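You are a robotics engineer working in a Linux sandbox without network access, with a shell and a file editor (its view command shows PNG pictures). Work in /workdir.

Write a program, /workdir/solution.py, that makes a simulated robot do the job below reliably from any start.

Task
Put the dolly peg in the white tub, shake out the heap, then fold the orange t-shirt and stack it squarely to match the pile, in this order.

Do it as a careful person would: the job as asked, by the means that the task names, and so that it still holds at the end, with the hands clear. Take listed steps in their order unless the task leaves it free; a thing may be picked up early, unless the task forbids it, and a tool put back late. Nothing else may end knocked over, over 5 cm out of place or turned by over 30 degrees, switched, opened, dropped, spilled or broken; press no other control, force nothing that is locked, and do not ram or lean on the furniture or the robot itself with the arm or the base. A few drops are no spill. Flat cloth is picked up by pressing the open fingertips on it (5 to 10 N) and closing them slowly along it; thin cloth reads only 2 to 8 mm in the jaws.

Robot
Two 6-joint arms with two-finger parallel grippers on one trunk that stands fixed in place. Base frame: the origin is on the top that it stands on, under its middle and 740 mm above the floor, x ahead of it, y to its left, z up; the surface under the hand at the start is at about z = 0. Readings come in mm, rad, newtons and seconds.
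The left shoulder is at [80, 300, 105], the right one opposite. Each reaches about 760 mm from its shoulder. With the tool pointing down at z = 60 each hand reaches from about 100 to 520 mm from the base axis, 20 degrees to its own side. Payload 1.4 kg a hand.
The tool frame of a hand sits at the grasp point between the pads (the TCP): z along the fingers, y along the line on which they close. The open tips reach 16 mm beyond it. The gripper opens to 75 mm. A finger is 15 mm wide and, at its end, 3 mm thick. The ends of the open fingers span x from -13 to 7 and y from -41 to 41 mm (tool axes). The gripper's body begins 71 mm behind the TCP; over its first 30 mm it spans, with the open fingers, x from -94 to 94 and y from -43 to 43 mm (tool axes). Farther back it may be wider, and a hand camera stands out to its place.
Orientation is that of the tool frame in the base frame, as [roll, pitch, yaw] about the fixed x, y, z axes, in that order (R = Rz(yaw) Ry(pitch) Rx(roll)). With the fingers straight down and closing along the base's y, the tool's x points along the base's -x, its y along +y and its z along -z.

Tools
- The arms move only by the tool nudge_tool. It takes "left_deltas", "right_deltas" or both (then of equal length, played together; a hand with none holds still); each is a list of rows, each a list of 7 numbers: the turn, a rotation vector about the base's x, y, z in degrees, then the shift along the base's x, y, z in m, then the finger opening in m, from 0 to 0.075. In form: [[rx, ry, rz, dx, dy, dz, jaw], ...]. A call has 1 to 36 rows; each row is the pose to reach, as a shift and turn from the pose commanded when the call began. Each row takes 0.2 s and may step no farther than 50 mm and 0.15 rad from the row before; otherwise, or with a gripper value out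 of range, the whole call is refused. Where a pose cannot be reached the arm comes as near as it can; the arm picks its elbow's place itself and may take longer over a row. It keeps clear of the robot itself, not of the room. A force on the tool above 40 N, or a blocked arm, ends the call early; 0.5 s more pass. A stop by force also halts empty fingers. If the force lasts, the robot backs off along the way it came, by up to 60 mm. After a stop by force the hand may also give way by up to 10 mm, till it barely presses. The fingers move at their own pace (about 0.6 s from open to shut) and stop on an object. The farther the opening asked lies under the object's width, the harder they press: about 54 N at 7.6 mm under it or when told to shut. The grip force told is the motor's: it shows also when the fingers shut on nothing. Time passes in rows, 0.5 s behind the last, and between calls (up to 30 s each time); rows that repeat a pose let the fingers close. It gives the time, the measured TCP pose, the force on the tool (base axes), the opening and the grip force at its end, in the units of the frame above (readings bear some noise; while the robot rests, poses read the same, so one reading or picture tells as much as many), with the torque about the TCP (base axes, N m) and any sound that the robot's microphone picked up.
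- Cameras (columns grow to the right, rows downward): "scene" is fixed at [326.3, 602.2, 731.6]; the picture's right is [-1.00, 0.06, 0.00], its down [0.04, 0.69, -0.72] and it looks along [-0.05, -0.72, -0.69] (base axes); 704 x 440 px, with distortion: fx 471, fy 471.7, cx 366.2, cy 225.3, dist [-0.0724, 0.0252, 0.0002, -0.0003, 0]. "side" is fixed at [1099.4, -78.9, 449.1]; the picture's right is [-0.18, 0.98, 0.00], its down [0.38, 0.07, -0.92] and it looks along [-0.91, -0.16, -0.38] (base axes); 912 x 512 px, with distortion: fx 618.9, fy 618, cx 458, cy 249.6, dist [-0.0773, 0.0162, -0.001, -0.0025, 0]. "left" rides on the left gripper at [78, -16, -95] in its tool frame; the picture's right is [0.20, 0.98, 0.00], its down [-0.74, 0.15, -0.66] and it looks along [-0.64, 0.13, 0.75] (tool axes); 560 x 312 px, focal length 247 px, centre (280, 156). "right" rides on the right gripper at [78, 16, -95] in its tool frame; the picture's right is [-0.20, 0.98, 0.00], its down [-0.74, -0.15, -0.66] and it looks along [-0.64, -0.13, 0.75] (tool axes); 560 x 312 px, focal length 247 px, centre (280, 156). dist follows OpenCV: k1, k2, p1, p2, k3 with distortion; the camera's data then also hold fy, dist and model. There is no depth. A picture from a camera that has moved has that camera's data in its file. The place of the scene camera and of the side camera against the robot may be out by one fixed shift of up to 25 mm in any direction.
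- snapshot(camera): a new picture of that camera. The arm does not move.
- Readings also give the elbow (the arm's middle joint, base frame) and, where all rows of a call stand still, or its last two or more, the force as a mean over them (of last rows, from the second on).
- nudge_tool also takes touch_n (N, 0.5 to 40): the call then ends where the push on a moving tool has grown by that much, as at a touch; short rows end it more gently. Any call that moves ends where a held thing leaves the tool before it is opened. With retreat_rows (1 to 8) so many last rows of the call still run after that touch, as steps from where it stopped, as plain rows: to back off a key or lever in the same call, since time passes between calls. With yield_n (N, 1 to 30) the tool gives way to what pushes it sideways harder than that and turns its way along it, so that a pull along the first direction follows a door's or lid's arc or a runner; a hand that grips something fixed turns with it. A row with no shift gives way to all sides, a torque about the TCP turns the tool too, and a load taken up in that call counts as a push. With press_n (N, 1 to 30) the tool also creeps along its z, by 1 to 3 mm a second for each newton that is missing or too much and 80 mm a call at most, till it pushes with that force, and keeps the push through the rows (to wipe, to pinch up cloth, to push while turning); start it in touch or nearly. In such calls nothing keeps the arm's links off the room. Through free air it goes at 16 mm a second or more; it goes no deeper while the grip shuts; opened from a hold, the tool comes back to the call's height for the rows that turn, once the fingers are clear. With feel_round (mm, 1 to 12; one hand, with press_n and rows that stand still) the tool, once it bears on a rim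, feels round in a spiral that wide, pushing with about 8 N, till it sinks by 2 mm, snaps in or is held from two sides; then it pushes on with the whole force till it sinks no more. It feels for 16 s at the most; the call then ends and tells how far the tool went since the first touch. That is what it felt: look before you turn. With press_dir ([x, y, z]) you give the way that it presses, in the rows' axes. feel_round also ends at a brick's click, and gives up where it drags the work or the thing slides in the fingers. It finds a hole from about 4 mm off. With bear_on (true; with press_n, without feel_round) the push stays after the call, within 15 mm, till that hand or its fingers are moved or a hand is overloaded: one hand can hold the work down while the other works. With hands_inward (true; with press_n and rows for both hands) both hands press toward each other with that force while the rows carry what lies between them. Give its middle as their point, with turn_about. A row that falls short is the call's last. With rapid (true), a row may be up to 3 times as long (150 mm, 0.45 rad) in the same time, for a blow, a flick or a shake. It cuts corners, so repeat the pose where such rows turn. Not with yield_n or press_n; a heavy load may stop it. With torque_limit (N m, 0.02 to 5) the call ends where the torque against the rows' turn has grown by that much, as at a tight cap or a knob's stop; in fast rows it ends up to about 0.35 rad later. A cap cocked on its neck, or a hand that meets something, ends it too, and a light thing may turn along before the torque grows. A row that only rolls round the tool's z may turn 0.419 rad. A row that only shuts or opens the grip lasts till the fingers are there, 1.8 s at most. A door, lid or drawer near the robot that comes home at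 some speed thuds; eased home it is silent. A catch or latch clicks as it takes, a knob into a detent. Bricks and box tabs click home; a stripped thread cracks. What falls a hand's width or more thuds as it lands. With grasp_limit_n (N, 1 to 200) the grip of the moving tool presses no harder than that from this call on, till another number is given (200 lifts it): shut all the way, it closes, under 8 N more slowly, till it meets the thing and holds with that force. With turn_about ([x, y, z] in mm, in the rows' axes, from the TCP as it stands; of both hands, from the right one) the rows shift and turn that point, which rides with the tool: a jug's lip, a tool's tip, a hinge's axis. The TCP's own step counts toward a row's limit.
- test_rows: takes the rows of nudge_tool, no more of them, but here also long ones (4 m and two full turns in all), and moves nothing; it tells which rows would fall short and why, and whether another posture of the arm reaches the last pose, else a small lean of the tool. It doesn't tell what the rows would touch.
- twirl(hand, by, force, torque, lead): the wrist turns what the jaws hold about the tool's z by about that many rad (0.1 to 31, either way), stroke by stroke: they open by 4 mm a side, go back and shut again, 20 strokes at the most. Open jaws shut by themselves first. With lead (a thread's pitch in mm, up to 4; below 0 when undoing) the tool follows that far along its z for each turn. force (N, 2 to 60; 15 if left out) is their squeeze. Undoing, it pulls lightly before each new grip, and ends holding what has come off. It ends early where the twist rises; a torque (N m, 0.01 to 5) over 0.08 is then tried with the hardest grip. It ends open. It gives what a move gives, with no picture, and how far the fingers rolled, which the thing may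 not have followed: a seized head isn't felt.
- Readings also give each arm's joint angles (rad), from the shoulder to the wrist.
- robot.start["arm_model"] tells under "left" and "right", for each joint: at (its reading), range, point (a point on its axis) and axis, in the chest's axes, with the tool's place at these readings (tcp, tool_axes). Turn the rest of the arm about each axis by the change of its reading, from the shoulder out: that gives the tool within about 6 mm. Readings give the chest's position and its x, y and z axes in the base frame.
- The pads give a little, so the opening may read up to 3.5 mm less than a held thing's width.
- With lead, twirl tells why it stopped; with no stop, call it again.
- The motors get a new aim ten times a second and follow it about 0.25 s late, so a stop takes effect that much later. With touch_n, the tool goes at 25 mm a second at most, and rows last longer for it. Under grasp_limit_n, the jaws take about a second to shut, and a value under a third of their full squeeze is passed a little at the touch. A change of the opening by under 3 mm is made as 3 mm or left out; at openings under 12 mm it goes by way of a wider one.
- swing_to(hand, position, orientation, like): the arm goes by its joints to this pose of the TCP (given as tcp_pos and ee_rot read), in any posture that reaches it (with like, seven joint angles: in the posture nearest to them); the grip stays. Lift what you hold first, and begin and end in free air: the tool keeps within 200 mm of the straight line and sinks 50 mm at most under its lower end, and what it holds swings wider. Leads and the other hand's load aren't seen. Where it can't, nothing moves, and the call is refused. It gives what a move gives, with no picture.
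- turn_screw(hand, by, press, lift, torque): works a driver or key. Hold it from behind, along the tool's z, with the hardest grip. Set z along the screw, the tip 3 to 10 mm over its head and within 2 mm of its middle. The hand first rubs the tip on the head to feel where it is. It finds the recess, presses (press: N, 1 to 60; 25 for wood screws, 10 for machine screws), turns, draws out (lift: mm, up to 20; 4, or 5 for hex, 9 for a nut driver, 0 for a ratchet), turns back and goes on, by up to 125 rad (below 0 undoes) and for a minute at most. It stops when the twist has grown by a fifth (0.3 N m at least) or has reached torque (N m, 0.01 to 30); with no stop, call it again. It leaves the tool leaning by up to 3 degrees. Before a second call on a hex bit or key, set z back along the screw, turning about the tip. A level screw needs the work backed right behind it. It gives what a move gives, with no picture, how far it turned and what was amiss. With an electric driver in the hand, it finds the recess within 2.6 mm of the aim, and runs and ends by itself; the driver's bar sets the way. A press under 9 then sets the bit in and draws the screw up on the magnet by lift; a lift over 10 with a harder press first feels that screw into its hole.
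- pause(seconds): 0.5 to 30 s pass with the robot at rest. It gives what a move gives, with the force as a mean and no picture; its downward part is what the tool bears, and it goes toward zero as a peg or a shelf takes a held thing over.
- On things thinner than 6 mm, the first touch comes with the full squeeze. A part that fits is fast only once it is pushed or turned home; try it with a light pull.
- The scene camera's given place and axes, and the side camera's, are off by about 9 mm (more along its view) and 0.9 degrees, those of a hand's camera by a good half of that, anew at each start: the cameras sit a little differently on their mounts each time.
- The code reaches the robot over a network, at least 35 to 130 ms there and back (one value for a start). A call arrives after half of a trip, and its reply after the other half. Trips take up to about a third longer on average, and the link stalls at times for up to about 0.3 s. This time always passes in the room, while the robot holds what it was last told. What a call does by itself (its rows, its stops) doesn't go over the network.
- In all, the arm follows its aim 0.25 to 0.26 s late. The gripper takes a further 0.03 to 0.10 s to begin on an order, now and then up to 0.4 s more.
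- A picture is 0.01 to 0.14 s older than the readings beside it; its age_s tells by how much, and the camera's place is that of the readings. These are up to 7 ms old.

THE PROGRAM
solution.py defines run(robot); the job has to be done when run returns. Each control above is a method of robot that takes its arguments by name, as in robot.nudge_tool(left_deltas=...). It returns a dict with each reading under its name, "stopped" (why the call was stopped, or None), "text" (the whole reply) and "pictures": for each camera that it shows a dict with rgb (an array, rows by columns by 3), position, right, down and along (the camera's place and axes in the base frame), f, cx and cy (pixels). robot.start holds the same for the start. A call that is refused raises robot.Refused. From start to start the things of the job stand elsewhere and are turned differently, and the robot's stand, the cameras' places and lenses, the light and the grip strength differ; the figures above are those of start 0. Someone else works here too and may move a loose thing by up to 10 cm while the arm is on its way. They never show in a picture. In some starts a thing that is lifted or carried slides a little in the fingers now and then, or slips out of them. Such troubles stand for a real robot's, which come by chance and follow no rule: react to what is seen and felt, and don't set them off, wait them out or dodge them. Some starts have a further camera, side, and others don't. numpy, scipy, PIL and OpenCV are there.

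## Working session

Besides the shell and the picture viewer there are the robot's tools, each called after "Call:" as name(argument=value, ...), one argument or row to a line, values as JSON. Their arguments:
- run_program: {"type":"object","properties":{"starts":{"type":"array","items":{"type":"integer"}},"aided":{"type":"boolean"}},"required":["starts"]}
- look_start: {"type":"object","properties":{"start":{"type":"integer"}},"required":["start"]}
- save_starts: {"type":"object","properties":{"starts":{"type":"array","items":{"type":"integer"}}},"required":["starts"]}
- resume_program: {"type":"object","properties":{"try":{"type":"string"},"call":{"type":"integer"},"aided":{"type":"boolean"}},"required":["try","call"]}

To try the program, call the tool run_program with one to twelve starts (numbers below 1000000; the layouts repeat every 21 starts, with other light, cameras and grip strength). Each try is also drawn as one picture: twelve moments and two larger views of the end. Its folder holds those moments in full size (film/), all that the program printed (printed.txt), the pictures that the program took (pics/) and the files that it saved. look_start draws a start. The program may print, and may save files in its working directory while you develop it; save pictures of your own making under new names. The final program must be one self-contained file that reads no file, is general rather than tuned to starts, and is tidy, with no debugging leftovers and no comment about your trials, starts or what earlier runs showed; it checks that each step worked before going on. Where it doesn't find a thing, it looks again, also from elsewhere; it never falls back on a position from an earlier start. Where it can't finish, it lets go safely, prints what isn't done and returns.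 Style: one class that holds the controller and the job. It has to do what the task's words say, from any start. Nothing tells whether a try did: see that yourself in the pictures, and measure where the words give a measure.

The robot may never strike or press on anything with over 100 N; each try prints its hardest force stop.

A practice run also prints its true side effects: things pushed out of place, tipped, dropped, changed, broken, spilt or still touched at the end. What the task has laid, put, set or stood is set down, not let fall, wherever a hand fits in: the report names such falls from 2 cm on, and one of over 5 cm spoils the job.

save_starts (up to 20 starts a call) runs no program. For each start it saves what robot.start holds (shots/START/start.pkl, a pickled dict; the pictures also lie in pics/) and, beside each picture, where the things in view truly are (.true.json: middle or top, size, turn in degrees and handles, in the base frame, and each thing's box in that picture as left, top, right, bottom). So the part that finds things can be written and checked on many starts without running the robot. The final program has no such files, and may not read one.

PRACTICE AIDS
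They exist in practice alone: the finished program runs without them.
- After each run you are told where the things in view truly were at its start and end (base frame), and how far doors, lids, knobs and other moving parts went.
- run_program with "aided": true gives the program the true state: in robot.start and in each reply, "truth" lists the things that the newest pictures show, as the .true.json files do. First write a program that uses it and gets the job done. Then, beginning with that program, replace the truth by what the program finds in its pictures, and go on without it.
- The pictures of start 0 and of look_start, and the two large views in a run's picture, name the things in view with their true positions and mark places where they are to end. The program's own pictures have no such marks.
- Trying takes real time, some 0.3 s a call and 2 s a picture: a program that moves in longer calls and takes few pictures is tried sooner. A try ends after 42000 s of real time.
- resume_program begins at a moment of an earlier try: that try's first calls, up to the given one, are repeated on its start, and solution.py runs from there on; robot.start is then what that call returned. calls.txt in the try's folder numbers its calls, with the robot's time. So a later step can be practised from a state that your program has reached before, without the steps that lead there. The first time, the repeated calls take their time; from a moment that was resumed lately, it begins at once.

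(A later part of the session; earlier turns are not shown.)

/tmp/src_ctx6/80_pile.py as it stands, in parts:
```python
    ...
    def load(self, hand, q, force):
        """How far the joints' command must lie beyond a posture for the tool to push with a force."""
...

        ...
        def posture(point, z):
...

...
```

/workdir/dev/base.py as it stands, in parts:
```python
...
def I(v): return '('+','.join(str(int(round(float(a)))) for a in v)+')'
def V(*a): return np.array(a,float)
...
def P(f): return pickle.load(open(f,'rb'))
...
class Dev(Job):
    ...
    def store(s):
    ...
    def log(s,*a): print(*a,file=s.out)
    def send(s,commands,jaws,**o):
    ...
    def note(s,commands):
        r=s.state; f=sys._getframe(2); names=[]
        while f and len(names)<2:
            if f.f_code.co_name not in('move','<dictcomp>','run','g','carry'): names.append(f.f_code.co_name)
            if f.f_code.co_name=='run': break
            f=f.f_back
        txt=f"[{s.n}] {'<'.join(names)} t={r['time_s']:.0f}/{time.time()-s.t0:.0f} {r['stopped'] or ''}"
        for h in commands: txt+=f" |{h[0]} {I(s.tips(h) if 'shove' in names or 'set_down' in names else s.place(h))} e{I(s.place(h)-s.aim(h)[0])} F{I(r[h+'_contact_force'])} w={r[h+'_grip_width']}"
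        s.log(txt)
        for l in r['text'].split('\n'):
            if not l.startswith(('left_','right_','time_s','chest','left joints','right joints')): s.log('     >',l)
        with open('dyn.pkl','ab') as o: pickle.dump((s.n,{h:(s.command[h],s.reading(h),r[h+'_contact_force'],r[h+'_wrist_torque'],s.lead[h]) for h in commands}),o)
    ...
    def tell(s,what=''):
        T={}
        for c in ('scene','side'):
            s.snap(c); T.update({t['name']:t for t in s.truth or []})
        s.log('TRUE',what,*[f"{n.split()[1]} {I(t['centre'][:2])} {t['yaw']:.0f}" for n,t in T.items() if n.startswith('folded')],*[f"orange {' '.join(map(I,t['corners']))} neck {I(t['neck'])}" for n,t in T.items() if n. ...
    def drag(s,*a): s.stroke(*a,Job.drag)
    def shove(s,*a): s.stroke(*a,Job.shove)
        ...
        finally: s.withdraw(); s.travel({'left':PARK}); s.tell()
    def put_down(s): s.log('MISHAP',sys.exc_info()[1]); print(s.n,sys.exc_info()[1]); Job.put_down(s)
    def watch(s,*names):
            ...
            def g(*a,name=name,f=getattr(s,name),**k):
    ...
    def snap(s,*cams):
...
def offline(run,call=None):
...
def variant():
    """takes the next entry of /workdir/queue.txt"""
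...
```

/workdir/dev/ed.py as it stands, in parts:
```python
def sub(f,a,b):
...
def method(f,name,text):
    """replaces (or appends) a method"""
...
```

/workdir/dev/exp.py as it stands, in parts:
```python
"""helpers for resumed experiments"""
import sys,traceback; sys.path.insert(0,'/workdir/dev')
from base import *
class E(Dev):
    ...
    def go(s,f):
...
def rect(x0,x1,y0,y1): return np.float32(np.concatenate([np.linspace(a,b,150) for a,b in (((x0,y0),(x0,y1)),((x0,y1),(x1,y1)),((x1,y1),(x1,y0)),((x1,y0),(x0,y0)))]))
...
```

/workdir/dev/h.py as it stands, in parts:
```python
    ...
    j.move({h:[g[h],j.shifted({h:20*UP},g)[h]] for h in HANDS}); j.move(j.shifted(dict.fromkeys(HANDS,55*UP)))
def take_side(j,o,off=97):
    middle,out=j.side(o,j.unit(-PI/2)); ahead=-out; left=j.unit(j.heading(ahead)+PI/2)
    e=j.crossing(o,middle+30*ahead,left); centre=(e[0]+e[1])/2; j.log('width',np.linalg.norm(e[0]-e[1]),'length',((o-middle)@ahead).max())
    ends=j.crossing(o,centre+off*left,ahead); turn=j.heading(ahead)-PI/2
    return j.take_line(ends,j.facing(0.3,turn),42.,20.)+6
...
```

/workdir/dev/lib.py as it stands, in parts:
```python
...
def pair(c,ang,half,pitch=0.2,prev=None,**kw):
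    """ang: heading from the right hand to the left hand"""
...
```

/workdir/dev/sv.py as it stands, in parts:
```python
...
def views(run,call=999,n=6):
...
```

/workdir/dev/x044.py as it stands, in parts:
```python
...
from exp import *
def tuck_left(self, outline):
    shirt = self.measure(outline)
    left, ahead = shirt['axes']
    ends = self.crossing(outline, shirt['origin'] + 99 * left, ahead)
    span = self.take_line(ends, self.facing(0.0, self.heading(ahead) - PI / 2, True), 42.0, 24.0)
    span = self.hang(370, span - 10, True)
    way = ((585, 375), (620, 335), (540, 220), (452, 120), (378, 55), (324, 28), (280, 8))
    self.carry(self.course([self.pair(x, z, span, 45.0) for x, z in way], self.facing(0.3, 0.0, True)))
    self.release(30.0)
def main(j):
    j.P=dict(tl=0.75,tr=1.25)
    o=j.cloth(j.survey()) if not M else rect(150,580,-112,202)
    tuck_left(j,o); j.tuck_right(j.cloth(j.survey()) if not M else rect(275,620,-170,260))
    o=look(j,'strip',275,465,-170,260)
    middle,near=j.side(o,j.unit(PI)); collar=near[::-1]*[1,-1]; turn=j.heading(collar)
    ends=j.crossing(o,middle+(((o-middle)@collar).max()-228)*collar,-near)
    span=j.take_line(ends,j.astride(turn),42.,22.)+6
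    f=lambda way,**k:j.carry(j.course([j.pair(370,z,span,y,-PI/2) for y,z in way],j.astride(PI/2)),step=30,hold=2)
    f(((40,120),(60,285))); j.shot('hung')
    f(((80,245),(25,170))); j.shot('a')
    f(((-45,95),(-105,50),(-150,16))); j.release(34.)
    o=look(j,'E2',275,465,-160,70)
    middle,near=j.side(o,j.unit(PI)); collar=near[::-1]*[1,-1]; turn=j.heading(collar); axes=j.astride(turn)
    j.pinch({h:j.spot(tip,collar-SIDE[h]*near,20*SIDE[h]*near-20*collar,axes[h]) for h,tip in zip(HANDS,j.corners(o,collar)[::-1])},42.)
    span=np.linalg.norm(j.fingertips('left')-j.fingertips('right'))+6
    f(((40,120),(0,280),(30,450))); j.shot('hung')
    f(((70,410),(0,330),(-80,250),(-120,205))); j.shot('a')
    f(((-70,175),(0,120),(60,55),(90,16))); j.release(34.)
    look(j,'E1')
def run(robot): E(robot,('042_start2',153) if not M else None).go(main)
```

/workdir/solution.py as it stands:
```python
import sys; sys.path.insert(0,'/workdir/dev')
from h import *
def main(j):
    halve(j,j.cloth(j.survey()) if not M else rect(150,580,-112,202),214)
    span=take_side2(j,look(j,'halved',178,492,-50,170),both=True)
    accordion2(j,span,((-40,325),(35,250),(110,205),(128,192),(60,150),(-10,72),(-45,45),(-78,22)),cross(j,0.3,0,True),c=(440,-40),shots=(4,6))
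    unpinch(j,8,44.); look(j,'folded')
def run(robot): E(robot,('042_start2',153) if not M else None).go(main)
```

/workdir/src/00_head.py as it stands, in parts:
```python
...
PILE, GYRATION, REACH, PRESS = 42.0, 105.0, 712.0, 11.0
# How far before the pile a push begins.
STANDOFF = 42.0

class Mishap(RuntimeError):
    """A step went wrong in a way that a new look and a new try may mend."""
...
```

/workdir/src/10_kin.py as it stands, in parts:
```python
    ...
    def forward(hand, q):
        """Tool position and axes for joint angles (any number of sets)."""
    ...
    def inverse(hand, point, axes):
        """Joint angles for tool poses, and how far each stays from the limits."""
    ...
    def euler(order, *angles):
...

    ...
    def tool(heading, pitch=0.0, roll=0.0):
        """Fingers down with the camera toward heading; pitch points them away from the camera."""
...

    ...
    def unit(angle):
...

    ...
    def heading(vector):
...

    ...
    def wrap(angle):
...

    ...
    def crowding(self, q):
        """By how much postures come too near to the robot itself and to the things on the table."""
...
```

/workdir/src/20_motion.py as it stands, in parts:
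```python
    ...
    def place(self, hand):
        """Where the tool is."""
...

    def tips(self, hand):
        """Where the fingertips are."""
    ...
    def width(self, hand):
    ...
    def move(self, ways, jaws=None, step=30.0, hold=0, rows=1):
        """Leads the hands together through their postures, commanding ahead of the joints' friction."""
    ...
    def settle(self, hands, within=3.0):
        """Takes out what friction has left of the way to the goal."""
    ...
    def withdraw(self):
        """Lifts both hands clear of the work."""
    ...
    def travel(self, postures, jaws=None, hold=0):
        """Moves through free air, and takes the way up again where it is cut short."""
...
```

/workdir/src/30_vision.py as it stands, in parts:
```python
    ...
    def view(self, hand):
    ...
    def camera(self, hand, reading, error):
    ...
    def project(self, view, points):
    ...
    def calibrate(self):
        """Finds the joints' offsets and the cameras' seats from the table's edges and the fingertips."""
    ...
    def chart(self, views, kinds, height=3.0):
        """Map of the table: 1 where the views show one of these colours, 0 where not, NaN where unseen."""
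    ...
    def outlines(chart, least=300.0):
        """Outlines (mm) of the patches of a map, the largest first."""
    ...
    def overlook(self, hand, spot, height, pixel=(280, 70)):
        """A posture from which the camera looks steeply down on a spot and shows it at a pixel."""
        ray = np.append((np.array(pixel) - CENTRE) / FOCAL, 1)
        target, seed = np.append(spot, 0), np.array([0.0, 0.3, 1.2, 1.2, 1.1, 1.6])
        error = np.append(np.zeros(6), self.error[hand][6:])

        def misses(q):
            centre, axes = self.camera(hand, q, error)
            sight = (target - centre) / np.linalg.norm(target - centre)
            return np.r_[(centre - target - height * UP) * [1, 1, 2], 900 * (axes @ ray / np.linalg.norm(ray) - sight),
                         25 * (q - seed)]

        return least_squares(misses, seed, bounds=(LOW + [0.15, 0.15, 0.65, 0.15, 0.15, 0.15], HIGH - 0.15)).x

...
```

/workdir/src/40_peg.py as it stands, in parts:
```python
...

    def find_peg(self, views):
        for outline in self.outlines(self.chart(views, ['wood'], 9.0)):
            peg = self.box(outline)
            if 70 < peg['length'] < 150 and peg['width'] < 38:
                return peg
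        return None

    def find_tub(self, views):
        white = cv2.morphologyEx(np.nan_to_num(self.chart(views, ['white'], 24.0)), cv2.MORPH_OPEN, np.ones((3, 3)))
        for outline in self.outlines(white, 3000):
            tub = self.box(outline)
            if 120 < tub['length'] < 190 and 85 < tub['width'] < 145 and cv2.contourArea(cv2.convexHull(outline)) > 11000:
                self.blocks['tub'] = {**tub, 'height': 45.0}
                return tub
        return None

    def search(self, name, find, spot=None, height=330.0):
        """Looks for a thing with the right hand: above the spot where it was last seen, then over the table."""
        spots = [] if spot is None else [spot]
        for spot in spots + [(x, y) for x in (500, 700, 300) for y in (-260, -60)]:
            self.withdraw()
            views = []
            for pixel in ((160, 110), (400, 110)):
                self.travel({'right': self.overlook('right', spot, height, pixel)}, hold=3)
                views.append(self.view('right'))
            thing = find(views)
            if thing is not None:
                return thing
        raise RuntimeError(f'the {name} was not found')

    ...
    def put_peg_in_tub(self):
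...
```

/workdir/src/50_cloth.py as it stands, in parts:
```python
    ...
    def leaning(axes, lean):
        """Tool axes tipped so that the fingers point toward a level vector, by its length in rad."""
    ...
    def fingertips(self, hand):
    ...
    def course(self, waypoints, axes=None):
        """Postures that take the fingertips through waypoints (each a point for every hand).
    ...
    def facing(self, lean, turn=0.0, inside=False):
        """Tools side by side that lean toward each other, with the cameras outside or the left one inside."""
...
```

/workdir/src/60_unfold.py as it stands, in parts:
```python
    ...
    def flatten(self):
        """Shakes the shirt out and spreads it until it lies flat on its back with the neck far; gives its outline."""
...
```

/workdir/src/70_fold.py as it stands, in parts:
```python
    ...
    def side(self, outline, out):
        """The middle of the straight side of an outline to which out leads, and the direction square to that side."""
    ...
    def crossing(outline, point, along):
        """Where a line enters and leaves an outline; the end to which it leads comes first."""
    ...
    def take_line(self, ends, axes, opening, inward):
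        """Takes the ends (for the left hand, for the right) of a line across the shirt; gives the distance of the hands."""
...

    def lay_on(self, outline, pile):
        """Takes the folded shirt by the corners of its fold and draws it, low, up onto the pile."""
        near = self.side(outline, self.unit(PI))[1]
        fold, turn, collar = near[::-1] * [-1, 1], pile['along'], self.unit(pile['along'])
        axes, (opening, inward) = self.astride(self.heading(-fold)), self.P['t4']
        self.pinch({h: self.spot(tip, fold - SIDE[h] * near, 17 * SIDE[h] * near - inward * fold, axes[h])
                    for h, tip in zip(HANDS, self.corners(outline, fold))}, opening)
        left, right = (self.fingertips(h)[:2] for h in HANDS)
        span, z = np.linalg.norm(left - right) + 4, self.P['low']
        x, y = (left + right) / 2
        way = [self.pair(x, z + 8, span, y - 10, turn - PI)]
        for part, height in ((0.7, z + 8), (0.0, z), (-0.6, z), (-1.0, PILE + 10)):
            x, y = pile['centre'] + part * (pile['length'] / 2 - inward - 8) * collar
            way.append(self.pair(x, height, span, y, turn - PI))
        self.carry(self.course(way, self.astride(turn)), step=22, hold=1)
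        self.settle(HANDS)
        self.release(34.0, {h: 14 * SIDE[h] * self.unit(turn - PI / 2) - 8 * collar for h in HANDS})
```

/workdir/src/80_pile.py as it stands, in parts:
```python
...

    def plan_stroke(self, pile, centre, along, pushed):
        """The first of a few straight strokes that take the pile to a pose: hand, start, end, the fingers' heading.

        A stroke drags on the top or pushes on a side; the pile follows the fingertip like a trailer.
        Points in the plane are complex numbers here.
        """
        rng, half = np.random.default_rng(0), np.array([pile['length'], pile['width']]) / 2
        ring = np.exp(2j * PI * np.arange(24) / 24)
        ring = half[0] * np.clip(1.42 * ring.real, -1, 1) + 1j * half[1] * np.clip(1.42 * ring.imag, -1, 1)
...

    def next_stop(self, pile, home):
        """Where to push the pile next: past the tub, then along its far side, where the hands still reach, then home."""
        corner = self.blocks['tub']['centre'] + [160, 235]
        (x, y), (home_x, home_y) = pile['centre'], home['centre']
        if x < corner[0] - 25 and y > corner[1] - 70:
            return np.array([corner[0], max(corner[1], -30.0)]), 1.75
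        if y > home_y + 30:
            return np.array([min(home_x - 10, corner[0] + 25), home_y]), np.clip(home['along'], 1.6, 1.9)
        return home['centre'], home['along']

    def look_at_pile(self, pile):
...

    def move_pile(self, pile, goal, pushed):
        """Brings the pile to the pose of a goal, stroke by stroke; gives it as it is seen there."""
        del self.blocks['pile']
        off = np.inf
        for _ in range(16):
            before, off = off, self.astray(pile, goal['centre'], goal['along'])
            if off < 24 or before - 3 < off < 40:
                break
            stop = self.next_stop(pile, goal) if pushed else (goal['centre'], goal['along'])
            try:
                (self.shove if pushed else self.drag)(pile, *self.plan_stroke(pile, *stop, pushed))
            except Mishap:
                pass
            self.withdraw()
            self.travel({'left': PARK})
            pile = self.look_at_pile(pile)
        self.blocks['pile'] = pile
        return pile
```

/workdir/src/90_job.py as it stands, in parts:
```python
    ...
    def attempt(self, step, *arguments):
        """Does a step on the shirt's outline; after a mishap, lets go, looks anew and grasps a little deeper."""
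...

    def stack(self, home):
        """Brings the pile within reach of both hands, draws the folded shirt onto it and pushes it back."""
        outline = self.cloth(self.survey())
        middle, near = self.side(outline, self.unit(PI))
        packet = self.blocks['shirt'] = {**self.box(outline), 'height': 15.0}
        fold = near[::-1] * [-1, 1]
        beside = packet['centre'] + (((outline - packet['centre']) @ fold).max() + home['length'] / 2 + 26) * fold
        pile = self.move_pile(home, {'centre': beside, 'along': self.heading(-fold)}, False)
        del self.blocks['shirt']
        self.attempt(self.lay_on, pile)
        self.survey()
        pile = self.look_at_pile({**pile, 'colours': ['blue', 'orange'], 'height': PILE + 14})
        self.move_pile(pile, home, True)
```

```bash
cd /workdir && python3 - <<'E'
import sys; sys.path.insert(0,'dev')
from ed import *
method('40','find_peg','''
    def find_peg(self, views):
        """Of the slim wooden things, the one that lies nearest under the camera."""
        pegs = [self.box(outline) for outline in self.outlines(self.chart(views, ['wood'], 9.0))]
        pegs = [peg for peg in pegs if 70 < peg['length'] < 150 and peg['width'] < 34]
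        return min(pegs, key=lambda peg: np.linalg.norm(peg['centre'] - self.eye(views[0])[0][:2]), default=None)
''')
method('40','carry_tub','''
    def at_rim(self, tub, reach, height):
        """The right hand's posture with its fingertips at a height, astride the tub's left or far end."""
        end = (tub['along'] + PI / 4) % PI - PI / 4
        return self.posture('right', np.append(tub['centre'] + reach * self.unit(end), height), self.tool(end + PI / 2), ahead=TIP)

    def carry_tub(self, goal):
        """Lifts the tub by its rim and sets it down at the pose of a goal."""
        for _ in range(4):
            tub = self.search('tub', self.find_tub, self.blocks['tub']['centre'])
            if np.linalg.norm(tub['centre'] - goal['centre']) < 25 and abs(np.sin(tub['along'] - goal['along'])) < 0.3:
                return
            reach = tub['length'] / 2 - 6
            del self.blocks['tub']
            try:
                self.move({'right': [self.at_rim(tub, reach, z) for z in (140, 70)]}, {'right': 48.0}, step=90, hold=1)
                self.settle(['right'])
                self.move({'right': self.at_rim(tub, reach, 27)}, step=16, hold=1)
                self.send({'right': [self.command['right']] * 3}, {'right': [0.0] * 3}, grasp_limit_n=18)
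                if self.width('right') > 0.4:
                    way = (tub, 62), (goal, 62), (goal, 42)
                    self.move({'right': [self.at_rim(pose, reach, z) for pose, z in way]}, step=24)
                    self.move({'right': self.at_rim(goal, reach, 24)}, step=8, hold=1)
                    tub = {**tub, 'centre': goal['centre'], 'along': goal['along']}
            except Mishap:
                pass
            self.send({'right': [self.command['right']] * 2}, {'right': [30.0] * 2}, grasp_limit_n=200)
            self.withdraw()
            self.blocks['tub'] = {**tub, 'height': TUB}
        raise RuntimeError('the tub could not be moved')
''')
sub('40',"{**tub, 'height': 45.0}","{**tub, 'height': TUB}")
sub('40',"self.travel({'right': self.overlook('right', spot, height, pixel)}, hold=3)","self.travel({'right': self.overlook('right', spot, height, pixel)}, hold=3)")
for m in ('tuck_left','tuck_right','astride','pleat','lay_on'): method('70',m,'')
method('70','halve','''
    def halve(self, outline):
        """Hangs the shirt from the line across its middle and lays it down on its lower half, collar to the left."""
        shirt = self.measure(outline)
        left, ahead = shirt['axes']
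        ends = self.crossing(outline, shirt['origin'] + (shirt['length'] - self.P['top']) * ahead, left)
        span = self.take_line(ends, self.facing(0.25, self.heading(ahead)), 42.0, 22.0) + 6
        way = ((370, 45, 120, 0), (370, 45, 270, 0), (360, 70, 270, 0.5), (350, 120, 270, 1.0), (335, 200, 265, 1.5))
        self.carry(self.course([self.pair(x, z, span, y, turn) for x, y, z, turn in way],
                               [self.facing(0.3, turn) for *_, turn in way]), hold=2)
        way = ((335, 240, 225), (340, 190, 175), (346, 115, 145), (352, 50, 80), (356, 0, 35), (360, -40, 8))
        self.carry(self.course([self.pair(x, z, span, y, 1.55) for x, y, z in way], self.facing(0.3, 1.55)), step=35)
        self.release(40.0)
''')
method('70','take_side','''
    def take_side(self, outline):
        """Takes the halved shirt by the ends of the line on which its near side is to be folded; gives their distance."""
        middle, out = self.side(outline, self.unit(-PI / 2))
        turn = self.heading(-out) - PI / 2
        centre = np.mean(self.crossing(outline, middle - 30 * out, self.unit(turn)), 0)
        ends = self.crossing(outline, centre - self.P['off'] * self.unit(turn), -out)
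        return self.take_line(ends, self.side_axes(turn), *self.P['grip']) + 6

    def side_axes(self, turn):
        axes = self.facing(0.3, turn)
        if self.P['cross']:
            axes['left'] = self.leaning(self.tool(turn + PI), -0.15 * self.unit(turn + PI / 2))
        return axes
''')
method('70','lay_on','''
    def lay_on(self, outline, pile):
        """Lets the halved shirt down on the pile, to and fro, so that both its sides come to lie under its middle."""
        span, turn = self.take_side(outline), pile['along'] - PI / 2
        x, y = np.mean([self.fingertips(h)[:2] for h in HANDS], 0)
        way = [self.pair(x + ahead, z, span, y - aside) for ahead, aside, z in ((30, 0, 110), (85, 0, 270), (95, 25, 375))]
        self.carry(self.course(way, self.side_axes(0.0)))
        top, end = self.P['turn'], self.P['end']
        far = end + top + self.P['pull']
        way = ((far - 165, top + 165), (far - 80, top + 72), (far - 10, top + 15), (far, top), (far - 60, top - 36),
               (end + 68, 70), (end + 33, 45), (end, 22))
        way = [(*(pile['centre'] + ahead * self.unit(turn)), PILE + z) for ahead, z in way]
        ways = self.course([self.pair(x, z, span, y, turn) for x, y, z in way], self.side_axes(turn))
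        self.carry({h: way[0] for h, way in ways.items()}, hold=3)
        self.carry({h: way[1:] for h, way in ways.items()}, step=30, hold=1)
        self.settle(HANDS)
        self.release(36.0)
''')
for m in ('plan_stroke','set_down','drag','shove','next_stop','move_pile'): method('80',m,'')
s=open('src/80_pile.py').read()
s+='''
    def plan_drag(self, pile, goal):
        """The way of a fingertip on the pile's top that draws it toward a goal, following like a trailer.

        Points in the plane are complex numbers here.
        """
        step = complex(*(goal['centre'] - pile['centre']))
        step *= min(1, STROKE / abs(step)) / 4
        a, b = np.mgrid[-1:1:21j, -1:1:21j].reshape(2, -1)
        grip = a * (pile['length'] / 2 - 48) + 1j * b * (pile['width'] / 2 - 38)
        turn, way = np.full(len(grip), pile['along']), []
        for count in range(5):
            arm = grip * np.exp(1j * turn)
            way.append(complex(*pile['centre']) + count * step + arm)
            turn = turn + (count < 4) * (arm.conj() * step).imag / GYRATION ** 2
        over = abs(way[0] - complex(BASE_X, -BASE_Y)) - REACH
        cost = (90 * abs(self.wrap(turn - goal['along'])) + 3 * np.maximum(abs(a), abs(b)) ** 4 + 0.02 * abs(grip)
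                + 5 * np.maximum(over, 0) + 0.3 * np.maximum(over + 60, 0))
        way = np.array(way)[:, cost.argmin()]
        return np.c_[way.real, way.imag]

    def drag(self, pile, goal):
        """Draws the pile one stroke toward a goal, with the shut fingers pressed steeply on its top."""
        way, height = self.plan_drag(pile, goal), pile['height'] - 4
        axes = self.euler('ZYZ', self.heading(way[0] - [BASE_X, -BASE_Y]), PI / 2 + 1.1, 1.9)

        def at(point, above=0.0):
            return self.posture('right', np.append(point, height + above), axes, ahead=TIP, floor=20.0)

        on, force = [at(point) for point in way], PRESS * np.append(0.5 * self.unit(self.heading(way[-1] - way[0])), -1)
        self.move({'right': [at(way[0], 110), at(way[0], 40)]}, {'right': 0.0}, step=90, hold=1)
        self.move({'right': [at(way[0], 12), on[0], on[0] + self.load('right', on[0], -PRESS * UP)]}, step=16, hold=1)
        if abs(self.tips('right')[2] - height) > 14:
            raise Mishap('the fingers have come down on something else')
        self.move({'right': [q + self.load('right', q, force) for q in on]}, step=14, hold=1)
        self.move({'right': [on[-1], at(way[-1], 25)]})

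    def plan_shove(self, pile, goal):
        """The jaws' opening and the poses of the fingertips that push the pile toward a goal from its near side.

        Open fingers, side by side, steer it. Where the arm cannot hold them so, the shut ones push it a short way.
        """
        rest = goal['centre'] - pile['centre']
        distance, square = np.linalg.norm(rest), self.heading(rest) + PI / 2
        for opening, length in [(75.0, length) for length in STROKE * np.array([1.2, 0.9, 0.6, 0.3])] + [(0.0, 45.0)]:
            length = min(length, distance)
            shift, way = rest * length / distance, []
            twist = self.wrap(np.interp(distance - length, [60, 260], [goal['along'], square]) - pile['along'])
            twist = np.clip(twist, -length / 350, length / 350) * (opening > 0)
            collar = self.unit(pile['along'] + twist / 2)
            aside = -(GYRATION ** 2 * twist + pile['width'] / 2 * shift @ collar) / max(shift @ (collar[::-1] * [1, -1]), 1)
            for gone in np.r_[-STANDOFF, np.linspace(-10, length, 2 + int(length / 28))]:
                part = max(gone, 0) / length
                turn = pile['along'] + part * twist
                point = (pile['centre'] + part * shift + np.clip(aside, -62, 62) * self.unit(turn)
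                         + (pile['width'] / 2 - min(gone, 0)) * self.unit(turn + PI / 2))
                axes = self.tool(turn + PI / 2, 0.65) if opening else self.euler('ZYZ', turn - PI / 2, PI / 2 + 1.1, 1.8)
                way.append((np.append(point, 14) - TIP * axes[:, 2], axes))
            q, margin = self.inverse('right', *(np.array(part) for part in zip(*way)))
            if not opening or margin.min() > 0.1 and self.crowding({'right': q}).max() < 5:
                return opening, way

    def shove(self, pile, goal):
        """Pushes the pile one stroke toward a goal, in short moves that each make up for what the one before has missed."""
        opening, way = self.plan_shove(pile, goal)

        def at(point, axes):
            q, margin = self.inverse('right', point, axes)
            return q if margin > 0.02 else self.posture('right', point, axes, near=self.goal, floor=20.0)

        (point, axes), miss = way[0], np.zeros(3)
        self.move({'right': [at(point + z * UP, axes) for z in (130, 40)]}, {'right': opening}, step=90, hold=1)
        for point, axes in way:
            self.move({'right': at(point + miss, axes)}, step=12)
            miss = np.clip(miss + 0.8 * (point - self.place('right')), -20, 20)
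        self.move({'right': at(point + np.append(-28 * self.unit(self.heading(axes[:, 2])), 12), axes)})

    def stroke(self, move, pile, goal):
        """Makes one stroke on the pile; gives it as it is seen afterwards."""
        del self.blocks['pile']
        try:
            move(pile, goal)
        except Mishap:
            pass
        self.blocks['pile'] = pile
        pile = self.blocks['pile'] = self.look_at_pile(pile)
        return pile

    def fetch_pile(self, pile, goal):
        """Draws the pile to where both hands reach over it."""
        for _ in range(8):
            if np.linalg.norm(goal['centre'] - pile['centre']) < 24:
                break
            pile = self.stroke(self.drag, pile, goal)
        return pile

    def return_pile(self, pile, home):
        """Pushes the pile back to its place."""
        goal = {'centre': home['centre'], 'along': home['along'] - np.clip(home['along'] - PI / 2, -0.12, 0.12)}
        for _ in range(10):
            if (goal['centre'] - pile['centre']) @ self.unit(pile['along'] - PI / 2) < 14:
                break
            pile = self.stroke(self.shove, pile, goal)
        return pile
'''
open('src/80_pile.py','w').write(s)
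method('80','astray','')
sub('00',"""# How far before the pile a push begins.
STANDOFF = 42.0""","""# How far the pile is moved in one stroke, and how far before it a push begins.
STROKE, STANDOFF = 110.0, 42.0
# The tub's height, and where it and the pile stand while the shirt is stacked.
TUB = 45.0
TUB_ASIDE = {'centre': np.array([225.0, -348.0]), 'along': 0.0}
PILE_NEAR = {'centre': np.array([425.0, -178.0]), 'along': PI / 2}""")
method('90','fold','')
method('90','stack','''
    def stack(self, home):
        """Brings the pile within reach of both hands, past the tub, lets the shirt down on it and puts both back."""
        tub = self.blocks['tub']
        self.travel({'left': PARK})
        self.carry_tub(TUB_ASIDE)
        pile = self.fetch_pile(self.look_at_pile(home), PILE_NEAR)
        self.attempt(self.lay_on, pile)
        self.survey()
        self.travel({'left': PARK})
        pile = self.blocks['pile'] = self.look_at_pile({**pile, 'colours': ['blue', 'orange'], 'height': PILE + 24})
        self.return_pile(pile, home)
        self.carry_tub(tub)
''')
E
cat > dev/full.py <<'E'
import sys,traceback; sys.path.insert(0,'/workdir/dev')
from base import *
DEFAULT=dict(top=200,off=97,grip=(42.,20.),cross=0,turn=190,end=-78,pull=8)
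class D(Dev):
    def lay_on(s,o,p):
        s.log('LAY',I(p['centre']),round(np.degrees(p['along']))); Job.lay_on(s,o,p); s.withdraw(); s.tell('laid')
    def release(s,*a,**k):
        s.log('RELEASE',s.n,sys._getframe(1).f_code.co_name); s.snap('scene'); Job.release(s,*a,**k)
    def hang(s,*a):
        r=Job.hang(s,*a); s.log('HUNG',s.n,sys._getframe(1).f_code.co_name,round(r)); return r
    def carry(s,*a,**k):
        Job.carry(s,*a,**k)
        if sys._getframe(1).f_code.co_name=='lay_on': s.snap('scene'); s.log('SHOT',s.n,'lay_on')
    def survey(s):
        if time.time()-s.t0>s.P.get('cap',4000): raise RuntimeError('dev time')
        v=Job.survey(s); s.log('LOOK',s.n,sys._getframe(1).f_code.co_name); s.snap('side'); s.shirt(); return v
    def measure(s,o):
        m=Job.measure(s,o); s.log('MEASURE',I(m['origin']),m['axes'][1],I([m['width'],m['length'],cv2.contourArea(o)])); return m
    def carry_tub(s,g):
        s.log('TUB',I(g['centre']))
        try: Job.carry_tub(s,g)
        finally: s.tell('tub')
    def stroke(s,move,p,g):
        s.log('STROKE',move.__name__,'pile',I(p['centre']),round(np.degrees(p['along'])),I([p['length'],p['width']]))
        def m(*a):
            try: move(*a)
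            except Mishap as e: s.log('FAILED',e); print(s.n,e); raise
        try: return Job.stroke(s,m,p,g)
        finally: s.tell()
def run(robot):
    j=D(robot); j.P=dict(DEFAULT); j.P.update(variant()); j.log('P',j.P)
    try:
        j.calibrate(); j.put_peg_in_tub(); home=j.look_at_pile(j.search('pile',j.find_pile,V(700,-200))); j.home=j.blocks['pile']=home; j.log('HOME',I(home['centre']),round(np.degrees(home['along'])),I([home['length'],home['width']]))
        j.flatten(); j.attempt(j.halve)
        j.stack(home); j.tell('end')
    except Exception as e: print(j.n,repr(e)); j.log(traceback.format_exc()); j.snap('scene','side')
    j.store()
E
python3 - <<'E'
import sys; sys.path.insert(0,'/workdir/dev')
from ed import *
s=open('/workdir/dev/base.py').read()
a=s.index("    def drag(s,*a)"); b=s.index("    def put_down(s)")
s=s[:a]+s[b:]
s=s.replace("""for n,t in T.items() if n.startswith('folded')]""","""for n,t in T.items() if n.startswith(('folded','white tub'))]""").replace("""{n.split()[1]} {I(t['centre'][:2])}""","""{n.split()[1]} {I(t['centre'][:2])}""")
s=s.replace("""neck {I(t['neck'])}" for""","""neck {I(t['neck'])} own {' '.join(map(I,t['own_corners']))} top {t['top_z']}" for""")
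s=s.replace("'shove' in names or 'set_down' in names","'shove' in names or 'drag' in names")
open('/workdir/dev/base.py','w').write(s)
E
cat > /tmp/sol.py <<'E'
import sys; sys.path.insert(0,'/workdir/dev')
from exp import *
from full import DEFAULT
def main(j):
    j.P=dict(DEFAULT)
    tub={'centre':V(550,-290),'along':1.4,'length':146,'width':106,'height':45}
    pile={'centre':V(812,-163),'along':2.1,'length':232,'width':192,'height':42,'colours':['blue']}
    j.blocks={'tub':tub,'pile':pile}; j.move(SURVEY[0],step=90)
    j.halve(rect(150,580,-112,202)); j.withdraw(); j.travel({'left':PARK})
    seq=[tub,{**tub,**TUB_ASIDE},{**tub,**TUB_ASIDE},tub]
    def search(name,f,spot):
        j.withdraw()
        for px in ((160,110),(400,110)): j.travel({'right':j.overlook('right',spot,330.,px)})
        t=seq.pop(0); j.blocks['tub']=t; return t
    j.search=search; j.SKIP=j.SKIP+('search',)
    j.carry_tub(TUB_ASIDE)
    del j.blocks['pile']; j.drag(pile,PILE_NEAR); j.withdraw(); j.drag({**pile,'centre':V(520,-175),'along':1.7},PILE_NEAR); j.withdraw()
    near={**pile,**PILE_NEAR}; j.blocks['pile']=near; j.move(SURVEY[0],step=90)
    j.lay_on(rect(200,515,-45,180),near); j.withdraw(); j.travel({'left':PARK}); del j.blocks['pile']
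    for c,a in (((425,-178),1.57),((425,-178),1.8),((640,-170),1.7),((750,-165),1.95),((780,-165),1.95)):
        j.log('SHOVE',c,a); j.shove({**pile,'centre':V(*c),'along':a},pile); j.withdraw()
    j.carry_tub(tub)
def run(robot): E(robot).go(main)
E
SOL=/tmp/sol.py python3 dev/dry.py 3 2>&1 | cut -c1-190 | grep -v 'pinch<' | head -120
```

```text
low left (372,188,-18) 2
low right (372,-100,-23) -3
low left (372,188,-18) 2
low left (372,188,-18) 2
low left (372,188,-18) 2
low left (372,188,-18) 2
low right (372,-100,-23) -3
low right (372,-100,-23) -3
low right (372,-100,-23) -3
low right (372,-100,-23) -3
low right (719,-207,-28) -8
low right (712,-208,-41) -21
low right (704,-209,-54) -34
low right (696,-210,-66) -46
low right (687,-212,-77) -57
low right (678,-213,-89) -69
low right (678,-213,-89) -69
27 Mishap('the fingers have come down on something else')
[1] send<main  |l (334,246,363) |r (332,-113,341) gap (280,100,92) (60,-59,-55)(15,-58,80) (9,85,-52)(4,52,86)
[2] send<pinch  |l (382,184,62) |r (382,-93,67) gap (94,100,54) (0,-25,-97)(0,97,-25) (0,25,-97)(0,-97,-25)
[3] send<pinch  |l (381,185,42) |r (381,-94,41) gap (97,100,152) (0,-25,-97)(0,97,-25) (0,25,-97)(0,-97,-25)
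[4] send<pinch  |l (370,189,0) |r (369,-102,-3) gap (98,100,143) (-4,-23,-97)(-1,97,-23) (-4,22,-97)(-1,-97,-22)
[5] send<pinch  |l (372,188,-18) |r (372,-100,-23) gap (104,100,140) (-3,-23,-97)(-1,97,-23) (-4,22,-97)(-1,-97,-22)
[6] send<pinch  |l (372,188,-18) |r (372,-100,-23) gap (104,100,140) (-3,-23,-97)(-1,97,-23) (-4,22,-97)(-1,-97,-22)
[7] send<pinch  |l (381,184,49) |r (380,-94,50) gap (98,100,148) (0,-25,-97)(0,97,-25) (0,25,-97)(0,-97,-25)
[8] send<halve  |l (181,220,271) |r (467,187,271) gap (106,100,33) (57,-31,-76)(-80,2,-60) (25,77,-58)(96,-25,9)
[9] send<halve  |l (212,-34,15) |r (505,-48,27) gap (39,88,56) (29,-30,-91)(-96,-4,-29) (-4,13,-99)(80,-59,-11)
[10] send<release  |l (212,-34,15) |r (505,-48,27) gap (45,88,125) (29,-30,-91)(-96,-4,-29) (-4,13,-99)(80,-59,-11)
[11] send<release  |l (215,-33,96) |r (496,-47,100) gap (39,99,130) (31,-33,-89)(-95,-5,-31) (3,16,-99)(80,-59,-7)
[12] send<rise  |l (213,-30,178) |r (494,-48,181) gap (55,100,150) (34,-38,-86)(-94,-6,-34) (18,23,-96)(81,-59,1)
[13] send<travel  |l (226,369,340) gap (92,100,51) (66,28,-70)(-65,-27,-71)
[14] send<travel  |r (583,-337,226) gap (407,100,141) (59,21,-78)(14,92,36)
[15] send<travel  |r (460,-270,205) gap (503,100,166) (20,63,-75)(50,59,64)
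[16] send<carry_tub  |r (565,-224,83) gap (495,100,166) (27,4,-96)(-95,18,-26)
[17] send<settle  |r (548,-225,88) gap (495,100,158) (27,4,-96)(-95,18,-26)
[18] send<carry_tub  |r (560,-224,32) gap (495,100,162) (20,3,-98)(-96,19,-19)
[19] send<carry_tub  |r (560,-224,32) gap (495,100,171) (20,3,-98)(-96,19,-19)
[20] send<carry_tub  |r (292,-350,50) gap (453,100,98) (0,0,-100)(0,100,0)
[21] send<carry_tub  |r (292,-350,32) gap (460,100,95) (0,0,-100)(0,100,0)
[22] send<carry_tub  |r (292,-350,32) gap (462,100,95) (0,0,-100)(0,100,0)
[23] send<rise  |r (289,-345,178) gap (443,100,110) (9,-2,-100)(1,100,-2)
[24] send<travel  |r (262,-394,219) gap (393,100,110) (58,19,-79)(18,92,35)
[25] send<travel  |r (220,-293,112) gap (326,69,-49) (41,34,-85)(80,31,51)
[26] send<drag  |r (769,-196,76) gap (370,100,38) (74,5,-67)(14,96,23)
[27] send<drag  |r (684,-213,-104) gap (496,100,225) (41,0,-91)(21,97,10)
Traceback (most recent call last):
  File "/workdir/dev/exp.py", line 10, in go
    try: f(s)
         ~^^^
  File "/tmp/sol.py", line 17, in main
    del j.blocks['pile']; j.drag(pile,PILE_NEAR); j.withdraw(); j.drag({**pile,'centre':V(520,-175),'along':1.7},PILE_NEAR); j.withdraw()
                          ~~~~~~^^^^^^^^^^^^^^^^
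  File "job", line 1144, in drag
base.Mishap: the fingers have come down on something else

SHOT 28 error
```

```bash
cd /workdir && python3 - <<'E'
import sys; sys.path.insert(0,'dev')
from ed import *
sub('40',"self.tool(end + PI / 2), ahead=TIP)","self.tool(end + PI / 2, 0.3),\n                            ahead=TIP)")
sub('30',"""        error = np.append(np.zeros(6), self.error[hand][6:])
""","""        error, outward = np.append(np.zeros(6), self.error[hand][6:]), target - [BASE_X, SIDE[hand] * BASE_Y, 0]
        eye = target + height * UP + outward * max(290 / np.linalg.norm(outward) - 1, 0)
""")
sub('30',"(centre - target - height * UP) * [1, 1, 2]","(centre - eye) * [1, 1, 2]")
from base import *
j=offline('042_start2',153); j.goal['left']=V(*PARK)
for spot in ((225,-348),(200,-330),(250,-370),(300,-260),(300,-60),(425,-178)):
    for px in ((160,110),(400,110)):
        q=j.overlook('right',V(*spot),330.,px); c,a=j.camera('right',q,np.append(np.zeros(6),j.error['right'][6:]))
        v={'hand':'right','reading':q-j.error['right'][:6]}
        print(spot,px,I(j.forward('right',q)[0]),I(c),j.crowding({'right':q}).round(),I(j.project(v,V(*spot,20))),q)
E
sed -i "s/^def main(j):/def main(j):\n    j.tips=lambda h:V(0,0,38); j.SKIP=j.SKIP+('tips',)/" /tmp/sol.py
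sed -i "s/I(s.tips(h) if/I(Job.tips(s,h) if/" dev/base.py
SOL=/tmp/sol.py python3 dev/dry.py 3 2>/dev/null | cut -c1-190 | grep -v 'pinch<\|<pinch' | sed -n '9,200p' | sed 's/send<//'
```

```text
(225, -348) (160, 110) (321,-419,208) (341,-380,330) 0.0 (155,113) [-0.76 -0.1   1.68  1.38  1.24  1.42]
(225, -348) (400, 110) (227,-294,119) (261,-331,238) 37.0 (371,145) [-0.81 -0.68  2.49  1.38  0.99  1.91]
(200, -330) (160, 110) (299,-402,211) (336,-357,327) 0.0 (154,117) [-0.66 -0.28  1.79  1.38  1.43  1.72]
(200, -330) (400, 110) (213,-279,99) (257,-311,216) 53.0 (361,158) [-0.74 -0.7   2.55  1.38  1.05  1.91]
(250, -370) (160, 110) (334,-435,206) (336,-399,330) 0.0 (155,112) [-0.83  0.03  1.62  1.38  1.11  1.2 ]
(250, -370) (400, 110) (241,-313,140) (266,-353,260) 17.0 (380,134) [-0.88 -0.64  2.42  1.38  0.94  1.91]
(300, -260) (160, 110) (380,-277,208) (348,-251,330) 0.0 (157,111) [-0.31  0.03  1.65  1.27  1.03  1.15]
(300, -260) (400, 110) (246,-221,165) (284,-249,286) 0.0 (388,124) [-0.35 -0.55  2.31  1.38  0.89  1.91]
(300, -60) (160, 110) (354,-48,213) (302,-59,330) 0.0 (160,110) [0.38 0.16 1.53 1.09 0.98 1.22]
(300, -60) (400, 110) (227,-83,199) (277,-82,318) 0.0 (398,112) [ 0.38 -0.18  1.96  1.38  0.85  1.91]
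(425, -178) (160, 110) (477,-194,213) (426,-177,330) 0.0 (160,110) [-0.04  0.29  1.38  1.06  1.02  1.32]
(425, -178) (400, 110) (348,-170,202) (395,-188,321) 0.0 (398,111) [-0.03  0.01  1.78  1.38  0.86  1.91]
[15] travel  |r (460,-270,205) gap (503,100,166) (20,63,-75)(50,59,64)
[16] carry_tub  |r (559,-224,74) gap (494,100,169) (29,-5,-96)(-94,16,-30)
[17] settle  |r (554,-223,96) gap (494,100,166) (29,-5,-96)(-94,16,-30)
[18] carry_tub  |r (560,-222,45) gap (494,100,180) (29,-5,-96)(-94,16,-30)
[19] carry_tub  |r (560,-222,45) gap (494,100,193) (29,-5,-96)(-94,16,-30)
[20] carry_tub  |r (292,-348,50) gap (448,100,89) (0,-30,-96)(0,96,-30)
[21] carry_tub  |r (291,-347,32) gap (451,100,86) (0,-30,-96)(0,96,-30)
[22] carry_tub  |r (291,-347,32) gap (452,100,86) (0,-30,-96)(0,96,-30)
[23] rise  |r (288,-347,178) gap (449,100,105) (0,-30,-96)(0,96,-30)
[24] travel  |r (320,-429,229) gap (439,100,129) (34,5,-94)(59,77,25)
[25] travel  |r (230,-301,119) gap (338,74,-36) (37,39,-84)(83,27,49)
[26] drag  |r (769,-196,76) gap (386,100,49) (74,5,-67)(14,96,23)
[27] drag  |r (684,-213,-104) gap (496,100,225) (41,0,-91)(21,97,10)
[28] drag  |r (558,-194,-47) gap (495,100,203) (6,1,-100)(13,99,2)
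[29] drag  |r (647,-189,76) gap (495,100,206) (45,6,-89)(15,98,15)
[30] rise  |r (637,-191,182) gap (496,100,218) (54,8,-84)(15,97,19)
[31] drag  |r (497,-186,69) gap (460,100,150) (44,11,-89)(5,99,15)
[32] drag  |r (430,-210,-30) gap (462,76,136) (22,3,-97)(7,100,5)
[33] drag  |r (309,-210,-21) gap (400,6,87) (9,3,-100)(4,100,3)
[34] drag  |r (402,-191,72) gap (412,26,102) (44,11,-89)(5,99,15)
[35] rise  |r (392,-193,179) gap (429,100,129) (44,11,-89)(5,99,15)
[36] main  |l (341,246,357) |r (336,-116,340) gap (299,100,80) (60,-59,-55)(15,-58,80) (9,85,-52)(4,52,86)
[43] lay_on  |l (346,148,382) |r (342,-68,393) gap (43,89,93) (53,-54,-65)(14,82,-56) (44,62,-64)(16,-76,-63)
[44] lay_on  |l (377,-75,408) |r (361,-278,402) gap (121,100,171) (44,-79,-43)(24,56,-79) (72,31,-61)(7,-92,-39)
[45] lay_on  |l (345,-84,82) |r (350,-278,79) gap (37,69,134) (-7,-29,-95)(-1,96,-29) (-5,36,-93)(1,-93,-36)
[46] settle  |l (351,-72,77) gap (44,65,159) (-7,-29,-95)(-1,96,-29)
[47] release  |l (351,-72,77) |r (350,-278,79) gap (45,65,134) (-7,-29,-95)(-1,96,-29) (-5,36,-93)(1,-93,-36)
[48] release  |l (349,-71,155) |r (345,-278,153) gap (46,75,129) (0,-36,-93)(0,93,-36) (0,36,-93)(2,-93,-36)
[49] rise  |l (349,-74,181) |r (343,-278,178) gap (60,100,130) (5,-41,-91)(-3,91,-41) (9,37,-93)(4,-93,-37)
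[50] travel  |l (224,373,330) gap (140,100,49) (66,28,-70)(-65,-27,-71)
SHOVE (425, -178) 1.57
[51] shove  |r (288,-184,48) gap (390,100,34) (61,0,-80)(-80,0,-61)
[52] shove  |r (287,-185,8) gap (394,87,47) (61,0,-80)(-80,0,-61)
[53] shove  |r (328,-176,23) gap (396,99,58) (61,0,-80)(-80,0,-61)
[54] shove  |r (350,-182,16) gap (404,94,78) (61,0,-80)(-80,-1,-61)
[55] shove  |r (377,-184,14) gap (414,96,87) (61,1,-80)(-80,-1,-61)
[56] shove  |r (405,-184,14) gap (423,100,101) (60,2,-80)(-80,-2,-61)
[57] shove  |r (433,-184,14) gap (434,100,111) (60,2,-80)(-80,-3,-61)
[58] shove  |r (455,-186,10) gap (445,100,120) (60,3,-80)(-80,-4,-61)
[59] shove  |r (423,-189,23) gap (438,100,120) (60,3,-80)(-80,-4,-61)
[60] rise  |r (421,-186,179) gap (435,100,137) (60,3,-80)(-80,-4,-61)
SHOVE (425, -178) 1.8
[61] shove  |r (286,-185,51) gap (425,90,21) (59,14,-80)(-78,-18,-61)
[62] shove  |r (285,-187,8) gap (422,82,20) (59,14,-80)(-78,-18,-61)
[63] shove  |r (325,-171,24) gap (423,83,34) (59,14,-80)(-78,-18,-61)
[64] shove  |r (347,-171,16) gap (431,89,63) (59,12,-80)(-78,-16,-61)
[65] shove  |r (375,-171,15) gap (426,96,82) (60,10,-80)(-79,-13,-61)
[66] shove  |r (403,-165,14) gap (421,100,101) (60,8,-80)(-79,-10,-61)
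[67] shove  |r (422,-163,9) gap (419,100,112) (60,5,-80)(-79,-7,-61)
[68] shove  |r (456,-155,12) gap (419,100,123) (60,3,-80)(-80,-4,-61)
[69] shove  |r (422,-159,23) gap (410,100,125) (60,3,-80)(-80,-4,-61)
[70] rise  |r (419,-156,179) gap (406,100,141) (60,3,-80)(-80,-4,-61)
SHOVE (640, -170) 1.7
[71] shove  |r (504,-198,44) gap (445,88,152) (60,8,-80)(-79,-10,-61)
[72] shove  |r (503,-198,5) gap (454,83,143) (60,8,-80)(-79,-10,-61)
[73] shove  |r (536,-194,18) gap (456,89,152) (60,8,-80)(-79,-10,-61)
[74] shove  |r (564,-196,14) gap (462,100,166) (60,11,-80)(-78,-14,-61)
[75] shove  |r (593,-202,14) gap (473,100,178) (59,15,-80)(-77,-20,-61)
[76] shove  |r (623,-208,14) gap (487,100,192) (57,20,-80)(-75,-26,-61)
[77] shove  |r (654,-214,14) gap (495,100,206) (55,24,-80)(-73,-32,-61)
[78] shove  |r (632,-226,31) gap (496,100,203) (55,24,-80)(-73,-32,-61)
[79] rise  |r (616,-230,181) gap (496,100,209) (66,25,-71)(-65,-30,-70)
SHOVE (750, -165) 1.95
[80] shove  |r (613,-190,58) gap (496,100,201) (42,17,-89)(-17,98,10)
[81] shove  |r (610,-190,2) gap (496,100,194) (42,17,-89)(-17,98,10)
[82] shove  |r (635,-167,18) gap (495,100,201) (42,17,-89)(-17,98,10)
[83] shove  |r (664,-173,14) gap (495,100,216) (42,17,-89)(-17,98,10)
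[84] shove  |r (705,-161,21) gap (495,100,226) (52,16,-84)(-16,98,9)
[85] shove  |r (658,-179,27) gap (496,100,225) (42,17,-89)(-17,98,10)
[86] rise  |r (657,-179,181) gap (496,100,226) (60,17,-79)(-15,98,10)
SHOVE (780, -165) 1.95
[87] shove  |r (641,-187,43) gap (496,100,216) (42,17,-89)(-17,98,10)
[88] shove  |r (640,-188,3) gap (496,100,210) (42,17,-89)(-17,98,10)
[89] shove  |r (667,-173,17) gap (496,100,217) (42,17,-89)(-17,98,10)
[90] shove  |r (696,-171,8) gap (496,100,226) (50,17,-85)(-15,98,11)
[91] shove  |r (716,-169,17) gap (496,100,226) (57,17,-80)(-14,98,11)
[92] shove  |r (678,-181,27) gap (496,100,226) (48,17,-86)(-16,98,11)
[93] rise  |r (673,-184,170) gap (496,100,226) (64,18,-74)(-13,98,12)
[94] travel  |r (308,-417,216) gap (439,100,131) (34,5,-94)(59,77,25)
[95] travel  |r (223,-293,118) gap (338,74,-43) (37,39,-84)(83,27,49)
[96] carry_tub  |r (293,-345,78) gap (371,100,3) (0,-30,-96)(0,96,-30)
[97] settle  |r (290,-342,93) gap (447,100,99) (0,-30,-96)(0,96,-30)
[98] carry_tub  |r (291,-342,35) gap (450,100,86) (0,-30,-96)(0,96,-30)
[99] carry_tub  |r (291,-342,35) gap (452,100,86) (0,-30,-96)(0,96,-30)
[100] carry_tub  |r (559,-217,60) gap (448,100,92) (29,-5,-96)(-94,16,-30)
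[101] carry_tub  |r (559,-217,42) gap (494,100,186) (29,-5,-96)(-94,16,-30)
[102] carry_tub  |r (559,-217,42) gap (494,100,191) (29,-5,-96)(-94,16,-30)
[103] rise  |r (551,-219,180) gap (490,100,164) (46,-2,-89)(-87,17,-46)
[104] travel  |r (583,-337,226) gap (496,100,201) (59,21,-78)(14,92,36)
[105] travel  |r (460,-270,205) gap (503,100,166) (20,63,-75)(50,59,64)
```

```bash
cd /workdir && python3 - <<'E'
import sys; sys.path.insert(0,'dev')
from ed import *
sub('40',"""            for pixel in ((160, 110), (400, 110)):
                self.travel({'right': self.overlook('right', spot, height, pixel)}, hold=3)
                views.append(self.view('right'))
""","""            for pixel in ((160, 110), (400, 110)):
                posture = {'right': self.overlook('right', spot, height, pixel)}
                if not views or self.crowding(posture) == 0:
                    self.travel(posture, hold=3)
                    views.append(self.view('right'))
""")
E
sed -n '/def search/,/not found/p' src/40_peg.py; grep -n "self.move({'right': \[at(way\[0\], 110)" src/80_pile.py
cat > queue.txt <<'E'
top=196,turn=182,cap=2900
top=196,turn=198,cap=2900
top=205,turn=182,cap=2900
top=205,turn=198,cap=2900
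top=196,turn=190,cross=1,grip=(54.,28.),cap=2900
top=205,turn=190,cross=1,grip=(54.,26.),cap=2900
top=196,turn=190,grip=(50.,22.),cap=2900
top=205,turn=190,grip=(50.,16.),cap=2900
top=200,turn=190,grip=(42.,28.),cap=2900
top=200,turn=190,cap=2900
top=188,turn=190,cap=2900
top=200,turn=190,cross=1,grip=(60.,34.),cap=2900
E
cat > solution.py <<'E'
import sys; sys.path.insert(0,'/workdir/dev')
from full import run
E
python3 -c "import sys; sys.path.insert(0,'dev'); import full"
```

```text
    def search(self, name, find, spot=None, height=330.0):
        """Looks for a thing with the right hand: above the spot where it was last seen, then over the table."""
        spots = [] if spot is None else [spot]
        for spot in spots + [(x, y) for x in (500, 700, 300) for y in (-260, -60)]:
            self.withdraw()
            views = []
            for pixel in ((160, 110), (400, 110)):
                posture = {'right': self.overlook('right', spot, height, pixel)}
                if not views or self.crowding(posture) == 0:
                    self.travel(posture, hold=3)
                    views.append(self.view('right'))
            thing = find(views)
            if thing is not None:
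                return thing
        raise RuntimeError(f'the {name} was not found')
52:        self.move({'right': [at(way[0], 110), at(way[0], 40)]}, {'right': 0.0}, step=90, hold=1)
```

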